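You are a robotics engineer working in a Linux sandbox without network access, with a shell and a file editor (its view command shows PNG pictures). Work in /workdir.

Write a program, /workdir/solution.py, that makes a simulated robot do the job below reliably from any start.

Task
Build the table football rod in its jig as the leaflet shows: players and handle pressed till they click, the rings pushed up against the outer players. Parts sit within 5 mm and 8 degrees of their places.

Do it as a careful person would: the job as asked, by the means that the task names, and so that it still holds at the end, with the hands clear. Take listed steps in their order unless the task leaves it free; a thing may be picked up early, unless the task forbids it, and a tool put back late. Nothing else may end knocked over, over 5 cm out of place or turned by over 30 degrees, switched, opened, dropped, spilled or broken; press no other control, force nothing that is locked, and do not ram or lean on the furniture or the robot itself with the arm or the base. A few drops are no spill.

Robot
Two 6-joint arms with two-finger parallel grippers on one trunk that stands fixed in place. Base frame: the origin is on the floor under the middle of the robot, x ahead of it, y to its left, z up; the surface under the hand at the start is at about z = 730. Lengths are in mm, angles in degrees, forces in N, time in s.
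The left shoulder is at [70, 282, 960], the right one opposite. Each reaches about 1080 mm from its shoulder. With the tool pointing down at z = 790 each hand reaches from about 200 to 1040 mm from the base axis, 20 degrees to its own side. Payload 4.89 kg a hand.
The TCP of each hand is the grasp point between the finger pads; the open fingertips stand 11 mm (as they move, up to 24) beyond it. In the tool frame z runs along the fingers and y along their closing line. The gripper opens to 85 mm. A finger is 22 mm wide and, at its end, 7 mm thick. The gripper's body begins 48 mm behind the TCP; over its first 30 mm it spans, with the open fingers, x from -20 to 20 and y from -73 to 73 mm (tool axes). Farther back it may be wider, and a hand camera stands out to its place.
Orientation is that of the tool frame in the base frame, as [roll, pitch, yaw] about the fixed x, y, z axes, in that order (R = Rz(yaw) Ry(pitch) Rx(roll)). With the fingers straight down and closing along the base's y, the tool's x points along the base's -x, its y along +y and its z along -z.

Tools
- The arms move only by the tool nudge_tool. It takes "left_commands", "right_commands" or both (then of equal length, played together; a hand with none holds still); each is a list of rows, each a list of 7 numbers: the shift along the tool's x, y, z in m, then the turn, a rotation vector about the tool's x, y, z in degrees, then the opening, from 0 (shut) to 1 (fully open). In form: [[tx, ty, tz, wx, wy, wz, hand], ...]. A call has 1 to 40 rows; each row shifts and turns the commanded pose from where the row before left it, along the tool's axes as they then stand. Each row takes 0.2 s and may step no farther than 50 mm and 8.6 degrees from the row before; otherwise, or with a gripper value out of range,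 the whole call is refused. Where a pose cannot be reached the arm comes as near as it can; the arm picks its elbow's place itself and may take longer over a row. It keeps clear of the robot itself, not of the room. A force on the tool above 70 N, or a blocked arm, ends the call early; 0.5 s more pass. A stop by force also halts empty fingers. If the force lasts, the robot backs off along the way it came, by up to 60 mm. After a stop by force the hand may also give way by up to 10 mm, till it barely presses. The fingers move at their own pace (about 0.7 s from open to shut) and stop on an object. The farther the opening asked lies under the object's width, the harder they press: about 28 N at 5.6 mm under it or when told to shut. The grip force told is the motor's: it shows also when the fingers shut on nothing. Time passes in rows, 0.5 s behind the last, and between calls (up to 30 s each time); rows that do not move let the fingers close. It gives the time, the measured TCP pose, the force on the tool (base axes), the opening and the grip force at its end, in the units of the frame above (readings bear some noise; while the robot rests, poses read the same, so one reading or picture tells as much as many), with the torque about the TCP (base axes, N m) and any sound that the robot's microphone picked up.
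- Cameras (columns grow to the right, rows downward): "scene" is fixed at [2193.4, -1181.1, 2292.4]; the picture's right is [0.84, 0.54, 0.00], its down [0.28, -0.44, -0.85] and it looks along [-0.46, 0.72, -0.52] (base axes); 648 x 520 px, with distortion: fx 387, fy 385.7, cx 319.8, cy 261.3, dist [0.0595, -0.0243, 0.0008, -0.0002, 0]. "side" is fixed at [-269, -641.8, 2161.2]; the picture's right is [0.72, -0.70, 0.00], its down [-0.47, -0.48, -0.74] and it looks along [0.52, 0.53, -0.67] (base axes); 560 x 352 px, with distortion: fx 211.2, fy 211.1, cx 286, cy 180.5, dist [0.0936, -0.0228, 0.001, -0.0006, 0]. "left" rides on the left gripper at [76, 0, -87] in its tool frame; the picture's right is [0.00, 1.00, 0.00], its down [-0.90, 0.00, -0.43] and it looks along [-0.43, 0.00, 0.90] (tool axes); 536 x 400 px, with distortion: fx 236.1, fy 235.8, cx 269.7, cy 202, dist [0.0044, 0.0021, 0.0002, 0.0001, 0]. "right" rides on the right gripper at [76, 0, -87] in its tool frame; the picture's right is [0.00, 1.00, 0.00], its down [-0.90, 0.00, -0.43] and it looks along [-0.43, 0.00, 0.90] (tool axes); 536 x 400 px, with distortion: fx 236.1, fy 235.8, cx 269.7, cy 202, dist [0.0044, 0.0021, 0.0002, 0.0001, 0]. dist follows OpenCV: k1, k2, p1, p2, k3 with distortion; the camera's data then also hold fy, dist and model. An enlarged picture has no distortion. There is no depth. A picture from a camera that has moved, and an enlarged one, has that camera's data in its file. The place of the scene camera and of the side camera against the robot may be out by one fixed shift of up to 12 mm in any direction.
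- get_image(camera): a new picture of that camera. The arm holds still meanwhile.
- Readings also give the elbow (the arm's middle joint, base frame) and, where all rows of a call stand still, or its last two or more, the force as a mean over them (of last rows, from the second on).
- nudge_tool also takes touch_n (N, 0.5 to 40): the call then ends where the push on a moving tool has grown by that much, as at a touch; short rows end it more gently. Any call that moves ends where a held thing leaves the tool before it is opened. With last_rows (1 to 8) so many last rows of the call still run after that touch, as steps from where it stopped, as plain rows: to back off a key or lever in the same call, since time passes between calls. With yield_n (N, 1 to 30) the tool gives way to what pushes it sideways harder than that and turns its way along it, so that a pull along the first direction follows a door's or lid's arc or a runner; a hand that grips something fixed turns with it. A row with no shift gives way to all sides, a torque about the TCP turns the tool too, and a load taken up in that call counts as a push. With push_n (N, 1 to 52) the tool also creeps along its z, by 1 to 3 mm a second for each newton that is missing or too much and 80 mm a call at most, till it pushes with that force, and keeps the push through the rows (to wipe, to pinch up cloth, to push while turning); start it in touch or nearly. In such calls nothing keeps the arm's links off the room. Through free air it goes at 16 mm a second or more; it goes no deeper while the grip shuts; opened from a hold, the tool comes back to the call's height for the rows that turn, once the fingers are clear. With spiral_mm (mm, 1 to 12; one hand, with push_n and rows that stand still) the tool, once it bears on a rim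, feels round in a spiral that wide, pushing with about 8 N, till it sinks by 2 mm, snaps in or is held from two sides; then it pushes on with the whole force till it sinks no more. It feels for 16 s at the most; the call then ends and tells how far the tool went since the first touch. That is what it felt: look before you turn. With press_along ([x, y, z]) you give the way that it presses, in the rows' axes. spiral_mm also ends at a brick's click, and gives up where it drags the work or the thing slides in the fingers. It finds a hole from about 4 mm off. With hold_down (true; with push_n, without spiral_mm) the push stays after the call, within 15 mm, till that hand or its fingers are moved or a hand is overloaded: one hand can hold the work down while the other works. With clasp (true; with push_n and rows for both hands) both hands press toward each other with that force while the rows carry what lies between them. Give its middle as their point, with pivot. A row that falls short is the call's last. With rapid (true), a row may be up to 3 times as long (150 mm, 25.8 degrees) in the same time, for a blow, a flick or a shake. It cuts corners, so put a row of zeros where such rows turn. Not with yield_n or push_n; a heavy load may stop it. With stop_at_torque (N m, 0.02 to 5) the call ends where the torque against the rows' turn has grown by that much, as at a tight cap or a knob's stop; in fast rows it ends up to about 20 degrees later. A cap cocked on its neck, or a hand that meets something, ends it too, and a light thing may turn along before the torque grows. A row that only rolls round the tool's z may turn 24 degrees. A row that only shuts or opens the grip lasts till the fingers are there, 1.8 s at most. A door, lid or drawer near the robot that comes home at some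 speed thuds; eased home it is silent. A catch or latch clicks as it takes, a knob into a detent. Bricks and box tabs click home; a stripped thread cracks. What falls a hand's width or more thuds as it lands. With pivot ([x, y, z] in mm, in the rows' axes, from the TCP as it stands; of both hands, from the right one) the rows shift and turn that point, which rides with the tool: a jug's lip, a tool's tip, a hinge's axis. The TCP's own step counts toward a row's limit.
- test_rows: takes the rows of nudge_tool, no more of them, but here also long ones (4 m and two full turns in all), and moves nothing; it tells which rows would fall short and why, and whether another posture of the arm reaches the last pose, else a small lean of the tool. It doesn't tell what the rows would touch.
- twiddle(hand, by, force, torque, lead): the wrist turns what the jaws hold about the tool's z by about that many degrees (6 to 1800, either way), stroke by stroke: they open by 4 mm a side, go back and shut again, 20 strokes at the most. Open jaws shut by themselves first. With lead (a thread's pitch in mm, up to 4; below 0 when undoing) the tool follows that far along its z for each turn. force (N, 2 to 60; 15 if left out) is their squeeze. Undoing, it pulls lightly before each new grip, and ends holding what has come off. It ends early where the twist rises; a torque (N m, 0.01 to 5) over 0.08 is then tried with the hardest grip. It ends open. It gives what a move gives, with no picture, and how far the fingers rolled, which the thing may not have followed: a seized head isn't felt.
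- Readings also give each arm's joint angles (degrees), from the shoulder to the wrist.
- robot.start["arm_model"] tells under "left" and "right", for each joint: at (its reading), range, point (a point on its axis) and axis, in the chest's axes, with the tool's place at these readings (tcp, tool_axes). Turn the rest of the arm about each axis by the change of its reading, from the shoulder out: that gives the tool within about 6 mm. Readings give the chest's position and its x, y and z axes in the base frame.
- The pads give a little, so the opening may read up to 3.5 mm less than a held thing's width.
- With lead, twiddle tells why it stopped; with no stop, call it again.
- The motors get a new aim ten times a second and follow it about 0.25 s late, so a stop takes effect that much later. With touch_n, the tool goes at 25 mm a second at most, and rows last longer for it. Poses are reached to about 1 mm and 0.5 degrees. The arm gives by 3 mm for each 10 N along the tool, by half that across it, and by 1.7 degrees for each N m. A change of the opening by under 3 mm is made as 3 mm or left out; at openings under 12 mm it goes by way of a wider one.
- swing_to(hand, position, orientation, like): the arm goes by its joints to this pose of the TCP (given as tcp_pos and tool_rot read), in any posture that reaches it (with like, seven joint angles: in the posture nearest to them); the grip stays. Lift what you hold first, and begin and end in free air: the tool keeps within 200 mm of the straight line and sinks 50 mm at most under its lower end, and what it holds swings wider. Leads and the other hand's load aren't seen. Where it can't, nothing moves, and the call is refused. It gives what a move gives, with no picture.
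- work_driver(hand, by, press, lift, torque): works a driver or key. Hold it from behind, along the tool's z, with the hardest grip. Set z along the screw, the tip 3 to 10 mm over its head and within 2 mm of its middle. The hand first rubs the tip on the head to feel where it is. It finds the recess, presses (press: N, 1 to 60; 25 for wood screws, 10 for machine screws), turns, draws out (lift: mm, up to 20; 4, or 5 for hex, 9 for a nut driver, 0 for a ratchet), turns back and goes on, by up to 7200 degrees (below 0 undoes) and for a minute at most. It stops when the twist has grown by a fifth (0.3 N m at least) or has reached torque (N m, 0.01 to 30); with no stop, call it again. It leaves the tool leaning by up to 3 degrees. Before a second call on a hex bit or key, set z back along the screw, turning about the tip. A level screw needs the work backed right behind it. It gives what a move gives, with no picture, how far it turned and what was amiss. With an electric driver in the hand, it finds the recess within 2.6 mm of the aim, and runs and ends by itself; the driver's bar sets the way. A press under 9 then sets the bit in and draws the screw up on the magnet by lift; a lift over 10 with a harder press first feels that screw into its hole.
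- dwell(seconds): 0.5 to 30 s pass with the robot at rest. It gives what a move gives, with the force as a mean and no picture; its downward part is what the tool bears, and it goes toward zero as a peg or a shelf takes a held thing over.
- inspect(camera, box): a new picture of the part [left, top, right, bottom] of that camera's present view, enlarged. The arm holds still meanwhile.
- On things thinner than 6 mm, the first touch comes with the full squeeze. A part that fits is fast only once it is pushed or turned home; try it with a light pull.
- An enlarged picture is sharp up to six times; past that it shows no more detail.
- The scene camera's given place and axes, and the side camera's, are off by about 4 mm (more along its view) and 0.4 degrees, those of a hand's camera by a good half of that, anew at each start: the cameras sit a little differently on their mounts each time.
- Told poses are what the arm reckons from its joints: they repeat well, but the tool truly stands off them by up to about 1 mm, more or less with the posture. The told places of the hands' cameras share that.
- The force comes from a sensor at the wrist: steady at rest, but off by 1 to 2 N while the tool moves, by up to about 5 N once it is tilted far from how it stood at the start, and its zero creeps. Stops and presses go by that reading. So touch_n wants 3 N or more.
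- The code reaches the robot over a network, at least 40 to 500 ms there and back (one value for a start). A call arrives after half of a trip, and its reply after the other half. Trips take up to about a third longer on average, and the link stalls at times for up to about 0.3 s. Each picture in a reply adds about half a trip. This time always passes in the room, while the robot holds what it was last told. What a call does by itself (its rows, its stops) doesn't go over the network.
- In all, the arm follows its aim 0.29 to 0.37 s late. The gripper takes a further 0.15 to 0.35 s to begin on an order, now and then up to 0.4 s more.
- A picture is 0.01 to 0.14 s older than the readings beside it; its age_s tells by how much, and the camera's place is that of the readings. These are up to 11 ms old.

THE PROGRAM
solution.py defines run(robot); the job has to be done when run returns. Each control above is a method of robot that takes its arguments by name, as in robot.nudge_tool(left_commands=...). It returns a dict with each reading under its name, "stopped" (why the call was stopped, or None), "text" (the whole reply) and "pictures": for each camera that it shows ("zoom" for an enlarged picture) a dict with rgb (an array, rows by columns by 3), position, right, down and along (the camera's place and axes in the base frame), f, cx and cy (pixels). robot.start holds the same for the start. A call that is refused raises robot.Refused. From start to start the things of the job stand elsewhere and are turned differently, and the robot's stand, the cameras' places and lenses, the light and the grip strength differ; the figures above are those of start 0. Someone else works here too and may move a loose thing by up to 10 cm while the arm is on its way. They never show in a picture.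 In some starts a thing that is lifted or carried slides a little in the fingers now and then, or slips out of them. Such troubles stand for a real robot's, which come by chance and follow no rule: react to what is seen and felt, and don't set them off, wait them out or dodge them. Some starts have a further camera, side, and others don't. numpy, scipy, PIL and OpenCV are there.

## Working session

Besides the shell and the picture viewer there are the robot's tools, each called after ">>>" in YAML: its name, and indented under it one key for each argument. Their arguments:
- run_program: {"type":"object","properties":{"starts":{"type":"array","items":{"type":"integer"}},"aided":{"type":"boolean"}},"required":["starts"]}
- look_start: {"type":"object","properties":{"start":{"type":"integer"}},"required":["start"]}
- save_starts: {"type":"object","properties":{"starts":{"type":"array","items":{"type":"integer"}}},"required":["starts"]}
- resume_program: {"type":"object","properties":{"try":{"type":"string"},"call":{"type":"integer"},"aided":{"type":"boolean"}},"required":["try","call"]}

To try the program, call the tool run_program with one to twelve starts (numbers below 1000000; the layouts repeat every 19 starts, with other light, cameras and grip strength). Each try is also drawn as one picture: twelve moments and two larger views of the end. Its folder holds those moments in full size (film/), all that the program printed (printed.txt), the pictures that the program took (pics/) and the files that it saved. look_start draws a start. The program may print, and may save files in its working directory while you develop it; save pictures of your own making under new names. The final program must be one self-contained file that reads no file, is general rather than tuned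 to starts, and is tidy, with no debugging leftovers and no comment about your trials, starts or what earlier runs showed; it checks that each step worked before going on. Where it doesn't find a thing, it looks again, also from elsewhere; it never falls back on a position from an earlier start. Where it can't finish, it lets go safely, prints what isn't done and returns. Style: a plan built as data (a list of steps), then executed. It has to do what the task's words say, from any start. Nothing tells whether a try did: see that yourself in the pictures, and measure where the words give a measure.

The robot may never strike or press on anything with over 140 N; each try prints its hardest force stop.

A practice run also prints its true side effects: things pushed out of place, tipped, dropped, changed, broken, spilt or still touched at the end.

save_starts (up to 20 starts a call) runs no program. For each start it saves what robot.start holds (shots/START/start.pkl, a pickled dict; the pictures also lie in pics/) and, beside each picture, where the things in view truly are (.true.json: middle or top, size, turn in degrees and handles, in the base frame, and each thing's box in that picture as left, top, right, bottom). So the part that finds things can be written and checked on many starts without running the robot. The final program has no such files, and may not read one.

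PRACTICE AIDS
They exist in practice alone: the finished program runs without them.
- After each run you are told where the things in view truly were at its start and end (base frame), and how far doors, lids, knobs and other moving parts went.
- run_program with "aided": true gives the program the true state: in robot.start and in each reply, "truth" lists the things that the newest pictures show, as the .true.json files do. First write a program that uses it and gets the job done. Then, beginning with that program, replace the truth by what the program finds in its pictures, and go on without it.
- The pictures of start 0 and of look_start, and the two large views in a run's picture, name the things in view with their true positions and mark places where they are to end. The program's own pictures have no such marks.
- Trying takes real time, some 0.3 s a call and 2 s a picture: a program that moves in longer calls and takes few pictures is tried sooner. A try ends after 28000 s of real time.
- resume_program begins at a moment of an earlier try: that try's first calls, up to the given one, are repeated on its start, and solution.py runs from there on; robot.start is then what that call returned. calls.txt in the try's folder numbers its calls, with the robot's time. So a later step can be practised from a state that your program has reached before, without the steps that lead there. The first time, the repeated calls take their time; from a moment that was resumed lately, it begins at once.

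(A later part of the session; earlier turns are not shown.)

>>> run_program:
  starts: [500,501,502,503,504,505,506,507]
  aided: true

```text
start 500: the program ran to its end; ended at 1163 s after 642 calls; force stops 0; side effects: none; picture: runs/057_start500/film.png
truly, at the start (base frame, mm): player back shell middle [302.0, 150.0, 739.0], turned 177.0 degrees; player back shell middle [415.0, -384.0, 739.0], turned 107.0 degrees; player back shell middle [273.0, -308.0, 739.0], turned -136.0 degrees; football rod middle [581.0, -130.0, 758.0], turned 0.0 degrees; spacer middle [521.0, 24.0, 749.0], turned 0.0 degrees; buffer middle [522.0, -124.0, 751.0], turned 91.0 degrees; spacer middle [521.0, 99.0, 749.0], turned 0.0 degrees; buffer middle [522.0, -189.0, 751.0], turned -90.0 degrees; bearing middle [522.0, -45.0, 753.0], turned -180.0 degrees; player front shell middle [407.0, 254.0, 737.0], turned -60.0 degrees; player front shell middle [478.0, 167.0, 737.0], turned -98.0 degrees; player front shell middle [299.0, -511.0, 737.0], turned -131.0 degrees; rod handle middle [522.0, -305.0, 750.0], turned -2.0 degrees; leaflet middle [784.0, -111.0, 863.0], turned -93.0 degrees
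truly, at the end (base frame, mm): player back shell middle [407.0, 99.0, 770.0], turned -90.0 degrees; player back shell middle [407.0, -280.0, 770.0], turned -90.0 degrees; player back shell middle [407.0, -89.0, 770.0], turned -90.0 degrees; football rod middle [426.0, -123.0, 775.0], turned -180.0 degrees; spacer middle [426.0, -304.0, 774.0], turned 0.0 degrees; buffer middle [425.0, 143.0, 774.0], turned -179.0 degrees; spacer middle [425.0, 123.0, 774.0], turned 0.0 degrees; buffer middle [426.0, -324.0, 774.0], turned -180.0 degrees; bearing middle [426.0, -348.0, 774.0], turned 0.0 degrees; player front shell middle [407.0, 99.0, 782.0], turned -90.0 degrees; player front shell middle [407.0, -89.0, 782.0], turned -90.0 degrees; player front shell middle [407.0, -280.0, 782.0], turned -90.0 degrees; rod handle middle [426.0, -423.0, 774.0], turned -180.0 degrees
Trouble in 'lay the left front shell': the front shell slipped out of the fingers
Trouble in 'lay the right front shell': the front shell slipped out of the fingers
Trouble in 'thread the right spacer': the spacer slipped out of the fingers
Trouble in 'thread the right buffer': the buffer slipped out of the fingers
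Trouble in 'thread the bearing': the bearing slipped out of the fingers
Trouble in 'put the handle on': the handle slipped out of the fingers
The rod is built.

start 501: the program ran to its end; ended at 1034 s after 584 calls; force stops 0; side effects: none; picture: runs/057_start501/film.png
truly, at the start (base frame, mm): player back shell middle [435.0, 389.0, 739.0], turned -49.0 degrees; player back shell middle [328.0, -178.0, 739.0], turned -159.0 degrees; player back shell middle [392.0, -468.0, 739.0], turned 38.0 degrees; football rod middle [631.0, -30.0, 758.0], turned 0.0 degrees; spacer middle [572.0, 124.0, 749.0], turned 0.0 degrees; buffer middle [572.0, -24.0, 751.0], turned 91.0 degrees; spacer middle [572.0, 199.0, 749.0], turned 0.0 degrees; buffer middle [572.0, -89.0, 751.0], turned -90.0 degrees; bearing middle [572.0, 55.0, 753.0], turned 180.0 degrees; player front shell middle [560.0, 398.0, 737.0], turned 31.0 degrees; player front shell middle [342.0, 113.0, 737.0], turned 2.0 degrees; player front shell middle [435.0, -306.0, 737.0], turned 103.0 degrees; rod handle middle [572.0, -205.0, 750.0], turned -2.0 degrees; leaflet middle [804.0, 67.0, 863.0], turned -80.0 degrees
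truly, at the end (base frame, mm): player back shell middle [456.0, 199.0, 770.0], turned -90.0 degrees; player back shell middle [456.0, 11.0, 770.0], turned -90.0 degrees; player back shell middle [456.0, -179.0, 770.0], turned -90.0 degrees; football rod middle [475.0, -23.0, 775.0], turned 180.0 degrees; spacer middle [475.0, -203.0, 774.0], turned 0.0 degrees; buffer middle [475.0, -223.0, 774.0], turned 180.0 degrees; spacer middle [475.0, 222.0, 774.0], turned 0.0 degrees; buffer middle [476.0, 242.0, 774.0], turned 0.0 degrees; bearing middle [475.0, -247.0, 774.0], turned 180.0 degrees; player front shell middle [456.0, 199.0, 782.0], turned -90.0 degrees; player front shell middle [456.0, 11.0, 782.0], turned -90.0 degrees; player front shell middle [456.0, -179.0, 782.0], turned -90.0 degrees; rod handle middle [475.0, -323.0, 774.0], turned 180.0 degrees; wash nozzle middle [430.0, -840.0, 746.0], turned -90.0 degrees; wash nozzle middle [370.0, -840.0, 746.0], turned -90.0 degrees; wash nozzle middle [490.0, -840.0, 746.0], turned -90.0 degrees
Trouble in 'thread the left spacer': the spacer slipped out of the fingers
Trouble in 'thread the left buffer': the buffer slipped out of the fingers
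Trouble in 'thread the left buffer': the buffer lies where no hand can take it
Trouble in 'thread the right spacer': the spacer slipped out of the fingers
Trouble in 'thread the right buffer': the buffer slipped out of the fingers
The rod is built.

start 502: the program ran to its end; ended at 714 s after 442 calls; force stops 0; side effects: none; picture: runs/057_start502/film.png
truly, at the start (base frame, mm): player back shell middle [483.0, 183.0, 739.0], turned -98.0 degrees; player back shell middle [397.0, -210.0, 739.0], turned 136.0 degrees; player back shell middle [537.0, -585.0, 739.0], turned -70.0 degrees; football rod middle [731.0, -130.0, 758.0], turned 0.0 degrees; spacer middle [671.0, 24.0, 749.0], turned 0.0 degrees; buffer middle [672.0, -124.0, 751.0], turned 91.0 degrees; spacer middle [672.0, 99.0, 749.0], turned 0.0 degrees; buffer middle [672.0, -189.0, 751.0], turned -90.0 degrees; bearing middle [672.0, -45.0, 753.0], turned 180.0 degrees; player front shell middle [572.0, 289.0, 737.0], turned 39.0 degrees; player front shell middle [426.0, 62.0, 737.0], turned -1.0 degrees; player front shell middle [495.0, -439.0, 737.0], turned 130.0 degrees; rod handle middle [672.0, -305.0, 750.0], turned -2.0 degrees; leaflet middle [909.0, -130.0, 863.0], turned -82.0 degrees
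truly, at the end (base frame, mm): player back shell middle [555.0, 99.0, 770.0], turned -90.0 degrees; player back shell middle [556.0, -89.0, 770.0], turned -90.0 degrees; player back shell middle [557.0, -280.0, 770.0], turned -90.0 degrees; football rod middle [575.0, -123.0, 775.0], turned -180.0 degrees; spacer middle [576.0, -303.0, 774.0], turned 0.0 degrees; buffer middle [574.0, 142.0, 774.0], turned -1.0 degrees; spacer middle [574.0, 122.0, 774.0], turned 0.0 degrees; buffer middle [576.0, -323.0, 774.0], turned 180.0 degrees; bearing middle [576.0, -347.0, 774.0], turned 0.0 degrees; player front shell middle [555.0, 99.0, 782.0], turned -90.0 degrees; player front shell middle [556.0, -89.0, 782.0], turned -90.0 degrees; player front shell middle [557.0, -280.0, 782.0], turned -90.0 degrees; rod handle middle [577.0, -423.0, 774.0], turned 1.0 degrees
Trouble in 'lay the left front shell': the front shell slipped out of the fingers
Trouble in 'thread the bearing': the bearing slipped out of the fingers
The rod is built.

start 503: the program ran to its end; ended at 856 s after 464 calls; force stops 0; side effects: none; picture: runs/057_start503/film.png
truly, at the start (base frame, mm): player back shell middle [500.0, 288.0, 739.0], turned 82.0 degrees; player back shell middle [331.0, -233.0, 739.0], turned 35.0 degrees; player back shell middle [356.0, -410.0, 739.0], turned 11.0 degrees; football rod middle [631.0, -30.0, 758.0], turned 0.0 degrees; spacer middle [572.0, 124.0, 749.0], turned 0.0 degrees; buffer middle [572.0, -24.0, 751.0], turned 91.0 degrees; spacer middle [572.0, 199.0, 749.0], turned 0.0 degrees; buffer middle [572.0, -89.0, 751.0], turned -90.0 degrees; bearing middle [572.0, 55.0, 753.0], turned 180.0 degrees; player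 front shell middle [408.0, 400.0, 737.0], turned 55.0 degrees; player front shell middle [329.0, 200.0, 737.0], turned 157.0 degrees; player front shell middle [473.0, -349.0, 737.0], turned 67.0 degrees; rod handle middle [572.0, -205.0, 750.0], turned -2.0 degrees; leaflet middle [808.0, -73.0, 863.0], turned -92.0 degrees
truly, at the end (base frame, mm): player back shell middle [457.0, 200.0, 770.0], turned -90.0 degrees; player back shell middle [456.0, 9.0, 770.0], turned -90.0 degrees; player back shell middle [457.0, -180.0, 770.0], turned -90.0 degrees; football rod middle [476.0, -26.0, 775.0], turned 180.0 degrees; spacer middle [475.0, -203.0, 774.0], turned 165.0 degrees; buffer middle [577.0, 23.0, 754.0], turned 104.0 degrees; spacer middle [476.0, 224.0, 774.0], turned 0.0 degrees; buffer middle [476.0, 259.0, 774.0], turned 2.0 degrees; bearing middle [572.0, 56.0, 753.0], turned -44.0 degrees; player front shell middle [457.0, 200.0, 782.0], turned -90.0 degrees; player front shell middle [456.0, 9.0, 782.0], turned -90.0 degrees; player front shell middle [457.0, -180.0, 782.0], turned -90.0 degrees; rod handle middle [572.0, -205.0, 750.0], turned -2.0 degrees; wash nozzle middle [370.0, -840.0, 746.0], turned -90.0 degrees; wash nozzle middle [430.0, -840.0, 746.0], turned -90.0 degrees; wash nozzle middle [490.0, -840.0, 746.0], turned -90.0 degrees
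Trouble in 'lay the middle front shell': the front shell slipped out of the fingers
Trouble in 'thread the left spacer': the spacer slipped out of the fingers
Trouble in 'thread the left buffer': the buffer slipped out of the fingers
Trouble in 'thread the left buffer': the buffer lies where no hand can take it
Trouble in 'thread the right buffer': the buffer lies where no hand can take it
Trouble in 'thread the right buffer': the buffer lies where no hand can take it
Trouble in 'thread the right buffer': the buffer lies where no hand can take it
Trouble in 'thread the right buffer': the buffer lies where no hand can take it
Trouble in 'thread the right buffer': the buffer lies where no hand can take it
Trouble in 'thread the right buffer': the buffer lies where no hand can take it
Trouble in 'thread the right buffer': the buffer lies where no hand can take it
Not done: thread the right buffer; thread the bearing; put the handle on; press the left player if it has popped open; press the middle player if it has popped open; press the right player if it has popped open; press the handle home; push the right rings up; push the left rings up; make sure that the players and the handle hold

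start 504: the program ran to its end; ended at 873 s after 514 calls; force stops 0; side effects: none; picture: runs/057_start504/film.png
truly, at the start (base frame, mm): player back shell middle [697.0, 238.0, 739.0], turned 169.0 degrees; player back shell middle [611.0, -439.0, 739.0], turned -32.0 degrees; player back shell middle [482.0, -343.0, 739.0], turned 155.0 degrees; football rod middle [781.0, -130.0, 758.0], turned 0.0 degrees; spacer middle [721.0, 24.0, 749.0], turned 0.0 degrees; buffer middle [722.0, -124.0, 751.0], turned 91.0 degrees; spacer middle [722.0, 99.0, 749.0], turned 0.0 degrees; buffer middle [722.0, -189.0, 751.0], turned -90.0 degrees; bearing middle [722.0, -45.0, 753.0], turned 180.0 degrees; player front shell middle [527.0, 222.0, 737.0], turned 119.0 degrees; player front shell middle [484.0, -101.0, 737.0], turned -12.0 degrees; player front shell middle [560.0, -639.0, 737.0], turned 80.0 degrees; rod handle middle [722.0, -305.0, 750.0], turned -2.0 degrees; leaflet middle [959.0, -43.0, 863.0], turned -90.0 degrees
truly, at the end (base frame, mm): player back shell middle [605.0, 99.0, 770.0], turned -90.0 degrees; player back shell middle [607.0, -280.0, 770.0], turned -90.0 degrees; player back shell middle [606.0, -89.0, 770.0], turned -90.0 degrees; football rod middle [625.0, -123.0, 775.0], turned -180.0 degrees; spacer middle [626.0, -303.0, 774.0], turned 180.0 degrees; buffer middle [624.0, 147.0, 774.0], turned 0.0 degrees; spacer middle [624.0, 126.0, 774.0], turned 0.0 degrees; buffer middle [626.0, -324.0, 774.0], turned 179.0 degrees; bearing middle [626.0, -348.0, 774.0], turned -178.0 degrees; player front shell middle [605.0, 99.0, 782.0], turned -90.0 degrees; player front shell middle [606.0, -89.0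, 782.0], turned -90.0 degrees; player front shell middle [607.0, -280.0, 782.0], turned -90.0 degrees; rod handle middle [690.0, -291.0, 746.0], turned 0.0 degrees
Trouble in 'lay the left front shell': the front shell slipped out of the fingers
Trouble in 'lay the middle front shell': the front shell slipped out of the fingers
Trouble in 'put the handle on': the handle slipped out of the fingers
Trouble in 'put the handle on': the handle lies where no hand can take it
Trouble in 'put the handle on': the handle lies where no hand can take it
Trouble in 'put the handle on': the handle lies where no hand can take it
Trouble in 'put the handle on': the handle lies where no hand can take it
Trouble in 'put the handle on': the handle lies where no hand can take it
Trouble in 'put the handle on': the handle lies where no hand can take it
Not done: put the handle on; press the left player if it has popped open; press the middle player if it has popped open; press the right player if it has popped open; press the handle home; push the right rings up; push the left rings up; make sure that the players and the handle hold

start 505: the program ran to its end; ended at 805 s after 412 calls; force stops 0; side effects: none; picture: runs/057_start505/film.png
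truly, at the start (base frame, mm): player back shell middle [457.0, 410.0, 739.0], turned -100.0 degrees; player back shell middle [366.0, -103.0, 739.0], turned -17.0 degrees; player back shell middle [456.0, -476.0, 739.0], turned 46.0 degrees; football rod middle [681.0, -30.0, 758.0], turned 0.0 degrees; spacer middle [622.0, 124.0, 749.0], turned 0.0 degrees; buffer middle [622.0, -24.0, 751.0], turned 91.0 degrees; spacer middle [622.0, 199.0, 749.0], turned 0.0 degrees; buffer middle [622.0, -89.0, 751.0], turned -90.0 degrees; bearing middle [622.0, 55.0, 753.0], turned 180.0 degrees; player front shell middle [368.0, 227.0, 737.0], turned -161.0 degrees; player front shell middle [356.0, 52.0, 737.0], turned -8.0 degrees; player front shell middle [453.0, -323.0, 737.0], turned -121.0 degrees; rod handle middle [622.0, -205.0, 750.0], turned -2.0 degrees; leaflet middle [826.0, -106.0, 863.0], turned -93.0 degrees
truly, at the end (base frame, mm): player back shell middle [506.0, 199.0, 770.0], turned -90.0 degrees; player back shell middle [506.0, 9.0, 770.0], turned -90.0 degrees; player back shell middle [506.0, -180.0, 770.0], turned -90.0 degrees; football rod middle [525.0, -26.0, 775.0], turned 180.0 degrees; spacer middle [525.0, -204.0, 774.0], turned 180.0 degrees; buffer middle [552.0, 163.0, 758.0], turned -15.0 degrees; spacer middle [525.0, 224.0, 774.0], turned 0.0 degrees; buffer middle [526.0, 246.0, 774.0], turned 0.0 degrees; bearing middle [622.0, 55.0, 753.0], turned 180.0 degrees; player front shell middle [506.0, 199.0, 782.0], turned -90.0 degrees; player front shell middle [506.0, 9.0, 782.0], turned -90.0 degrees; player front shell middle [506.0, -180.0, 782.0], turned -90.0 degrees; rod handle middle [622.0, -205.0, 750.0], turned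 -2.0 degrees; wash nozzle middle [420.0, -840.0, 746.0], turned -90.0 degrees; wash nozzle middle [480.0, -840.0, 746.0], turned -90.0 degrees; wash nozzle middle [540.0, -840.0, 746.0], turned -90.0 degrees
Trouble in 'lay the left front shell': the front shell slipped out of the fingers
Trouble in 'thread the left buffer': the buffer slipped out of the fingers
Trouble in 'thread the left buffer': the buffer lies where no hand can take it
Trouble in 'thread the right buffer': the buffer lies where no hand can take it
Trouble in 'thread the right buffer': the buffer lies where no hand can take it
Trouble in 'thread the right buffer': the buffer lies where no hand can take it
Trouble in 'thread the right buffer': the buffer lies where no hand can take it
Trouble in 'thread the right buffer': the buffer lies where no hand can take it
Trouble in 'thread the right buffer': the buffer lies where no hand can take it
Trouble in 'thread the right buffer': the buffer lies where no hand can take it
Not done: thread the right buffer; thread the bearing; put the handle on; press the left player if it has popped open; press the middle player if it has popped open; press the right player if it has popped open; press the handle home; push the right rings up; push the left rings up; make sure that the players and the handle hold

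start 506: the program ran to its end; ended at 752 s after 429 calls; force stops 0; side effects: none; picture: runs/057_start506/film.png
truly, at the start (base frame, mm): player back shell middle [468.0, 264.0, 739.0], turned -123.0 degrees; player back shell middle [434.0, -75.0, 739.0], turned -169.0 degrees; player back shell middle [538.0, -362.0, 739.0], turned 45.0 degrees; football rod middle [731.0, -80.0, 758.0], turned 0.0 degrees; spacer middle [672.0, 74.0, 749.0], turned 0.0 degrees; buffer middle [672.0, -74.0, 751.0], turned 91.0 degrees; spacer middle [672.0, 149.0, 749.0], turned 0.0 degrees; buffer middle [672.0, -139.0, 751.0], turned -90.0 degrees; bearing middle [672.0, 5.0, 753.0], turned 180.0 degrees; player front shell middle [660.0, 278.0, 737.0], turned 84.0 degrees; player front shell middle [422.0, 67.0, 737.0], turned -125.0 degrees; player front shell middle [514.0, -508.0, 737.0], turned -110.0 degrees; rod handle middle [672.0, -255.0, 750.0], turned -2.0 degrees; leaflet middle [896.0, -113.0, 863.0], turned -84.0 degrees
truly, at the end (base frame, mm): player back shell middle [557.0, 150.0, 770.0], turned -90.0 degrees; player back shell middle [557.0, -41.0, 770.0], turned -90.0 degrees; player back shell middle [556.0, -230.0, 770.0], turned -90.0 degrees; football rod middle [576.0, -75.0, 775.0], turned 180.0 degrees; spacer middle [672.0, 74.0, 749.0], turned 0.0 degrees; buffer middle [672.0, -74.0, 751.0], turned 91.0 degrees; spacer middle [672.0, 149.0, 749.0], turned 0.0 degrees; buffer middle [672.0, -139.0, 751.0], turned -90.0 degrees; bearing middle [672.0, 5.0, 753.0], turned 180.0 degrees; player front shell middle [557.0, 150.0, 782.0], turned -90.0 degrees; player front shell middle [557.0, -41.0, 782.0],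 turned -90.0 degrees; player front shell middle [542.0, -237.0, 786.0], turned -100.0 degrees; rod handle middle [672.0, -255.0, 750.0], turned -2.0 degrees; wash nozzle middle [470.0, -890.0, 746.0], turned -90.0 degrees
Trouble in 'lay the right front shell': the front shell slipped out of the fingers
Trouble in 'lay the right front shell': no front shell is to be had
Trouble in 'lay the right front shell': no front shell is to be had
Trouble in 'lay the right front shell': no front shell is to be had
Trouble in 'lay the right front shell': no front shell is to be had
Trouble in 'lay the right front shell': no front shell is to be had
Trouble in 'lay the right front shell': no front shell is to be had
Not done: lay the right front shell; press the right player shut; thread the left spacer; thread the left buffer; thread the right spacer; thread the right buffer; thread the bearing; put the handle on; press the left player if it has popped open; press the middle player if it has popped open; press the right player if it has popped open; press the handle home; push the right rings up; push the left rings up; make sure that the players and the handle hold

start 507: the program ran to its end; ended at 6606 s after 3831 calls; force stops 0; side effects: rod handle on the floor; picture: runs/057_start507/film.png
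truly, at the start (base frame, mm): player back shell middle [380.0, 190.0, 739.0], turned -150.0 degrees; player back shell middle [384.0, -168.0, 739.0], turned 9.0 degrees; player back shell middle [562.0, -483.0, 739.0], turned 4.0 degrees; football rod middle [681.0, -80.0, 758.0], turned 0.0 degrees; spacer middle [622.0, 74.0, 749.0], turned 0.0 degrees; buffer middle [622.0, -74.0, 751.0], turned 91.0 degrees; spacer middle [622.0, 149.0, 749.0], turned 0.0 degrees; buffer middle [622.0, -139.0, 751.0], turned -90.0 degrees; bearing middle [622.0, 5.0, 753.0], turned 180.0 degrees; player front shell middle [543.0, 311.0, 737.0], turned 44.0 degrees; player front shell middle [379.0, 7.0, 737.0], turned 23.0 degrees; player front shell middle [479.0, -355.0, 737.0], turned 63.0 degrees; rod handle middle [622.0, -255.0, 750.0], turned -2.0 degrees; leaflet middle [857.0, -44.0, 863.0], turned -82.0 degrees
truly, at the end (base frame, mm): player back shell middle [505.0, 150.0, 770.0], turned -90.0 degrees; player back shell middle [506.0, -39.0, 770.0], turned -90.0 degrees; player back shell middle [507.0, -230.0, 770.0], turned -90.0 degrees; football rod middle [525.0, -73.0, 775.0], turned -180.0 degrees; spacer middle [526.0, -253.0, 774.0], turned -180.0 degrees; buffer middle [524.0, 197.0, 774.0], turned 0.0 degrees; spacer middle [524.0, 177.0, 774.0], turned -180.0 degrees; buffer middle [526.0, -273.0, 774.0], turned 0.0 degrees; bearing middle [526.0, -299.0, 774.0], turned -180.0 degrees; player front shell middle [505.0, 150.0, 782.0], turned -90.0 degrees; player front shell middle [506.0, -39.0, 782.0], turned -90.0 degrees; player front shell middle [507.0, -230.0, 782.0], turned -89.0 degrees; rod handle middle [239.0, -375.0, 16.0], turned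 -5.0 degrees; wash nozzle middle [420.0, -890.0, 746.0], turned -90.0 degrees; wash nozzle middle [480.0, -890.0, 746.0], turned -90.0 degrees
Trouble in 'thread the left spacer': the spacer slipped out of the fingers
Trouble in 'thread the left buffer': the buffer slipped out of the fingers
Trouble in 'put the handle on': the handle slipped out of the fingers
Trouble in 'put the handle on': no handle is to be had
Trouble in 'put the handle on': no handle is to be had
Trouble in 'put the handle on': no handle is to be had
Trouble in 'put the handle on': no handle is to be had
Trouble in 'put the handle on': no handle is to be had
Trouble in 'put the handle on': no handle is to be had
Not done: put the handle on; press the left player if it has popped open; press the middle player if it has popped open; press the right player if it has popped open; press the handle home; push the right rings up; push the left rings up; make sure that the players and the handle hold
```

```bash
cd /workdir && ls && ls src && wc -l src/*.py && cat build.sh final.sh
```

```text
bak
brief.sh
build.sh
bundle.py
cal.pkl
cases.pkl
cases.py
coldev.py
core.py
dev.py
dimfit.py
edit.py
exp1.py
exp2.py
exp3.py
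exp4.py
final.sh
fit3.pkl
fit3.py
fit4.pkl
fit4.py
fit5.py
fit6.py
fitjig.py
fitparts.py
fitparts2.py
fitshell.py
jigpar.pkl
lay.py
lib0.py
lib1.py
mapdev.py
mont.py
off.py
pics
res.py
rp.py
runs
seats.pkl
shots
solution.py
src
stage1.py
start0
t1.py
t10.py
t11.py
t12.py
t13.py
t14.py
t15.py
t16.py
t17.py
t18.py
t19.py
t2.py
t20.py
t21.py
t22.py
t23.py
t24.py
t25.py
t26.py
t27.py
t28.py
t29.py
t3.py
t30.py
t31.py
t32.py
t33.py
t34.py
t35.py
t36.py
t37.py
t4.py
t5.py
t6.py
t7.py
t8.py
t9.py
v
vis.py
dbg.py
old_rest.py
p0_pose.py
p1_shape.py
p2_picture.py
p3_sight.py
p4_parts.py
p5_arm.py
p6_job.py
p7_plan.py
x_arm0.py
   166 src/dbg.py
   173 src/old_rest.py
    94 src/p0_pose.py
   197 src/p1_shape.py
   172 src/p2_picture.py
   130 src/p3_sight.py
   239 src/p4_parts.py
   160 src/p5_arm.py
   530 src/p6_job.py
    65 src/p7_plan.py
    58 src/x_arm0.py
  1984 total
cd /workdir; cat src/p[0-7]_*.py src/dbg.py > solution.py; python3 -c "import ast;ast.parse(open('solution.py').read())"; python3 -m pyflakes solution.py 2>/dev/null; wc -l solution.py
cd /workdir; cat src/p[0-7]_*.py | grep -v '^ *note(.*)$' > solution.py
python3 - <<'P'
import ast,re,collections
s=open('solution.py').read(); t=ast.parse(s)
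print(len(s.split('\n')),'lines; notes left:',len(re.findall(r'\bnote\(',s)))
for n,l in enumerate(s.split('\n'),1):
    if len(l)>120: print('LONG',n,len(l),l.strip()[:150])
words=collections.Counter(re.findall(r'[A-Za-z_]\w*',s))
for node in ast.walk(t):
    if isinstance(node,(ast.FunctionDef,ast.ClassDef)) and words[node.name]<2 and node.name not in('run',): print('UNUSED',node.name)
    if isinstance(node,ast.Attribute) and isinstance(node.ctx,ast.Store) and words[node.attr]<2: print('UNUSED attr',node.attr)
    if isinstance(node,(ast.FunctionDef,ast.Module)):
        st={n.id for n in ast.walk(node) if isinstance(n,ast.Name) and isinstance(n.ctx,ast.Store)}
        if isinstance(node,ast.FunctionDef): st|={a.arg for a in node.args.args if a.arg!='self'}
        ld={n.id for n in ast.walk(node) if isinstance(n,ast.Name) and isinstance(n.ctx,ast.Load)}
        if st-ld-{'_'}: print('UNUSED in',getattr(node,'name','module'),st-ld-{'_'})
    if isinstance(node,(ast.Import,ast.ImportFrom)):
        for a in node.names:
            if words[a.asname or a.name]<2: print('UNUSED import',a.name)
P
```

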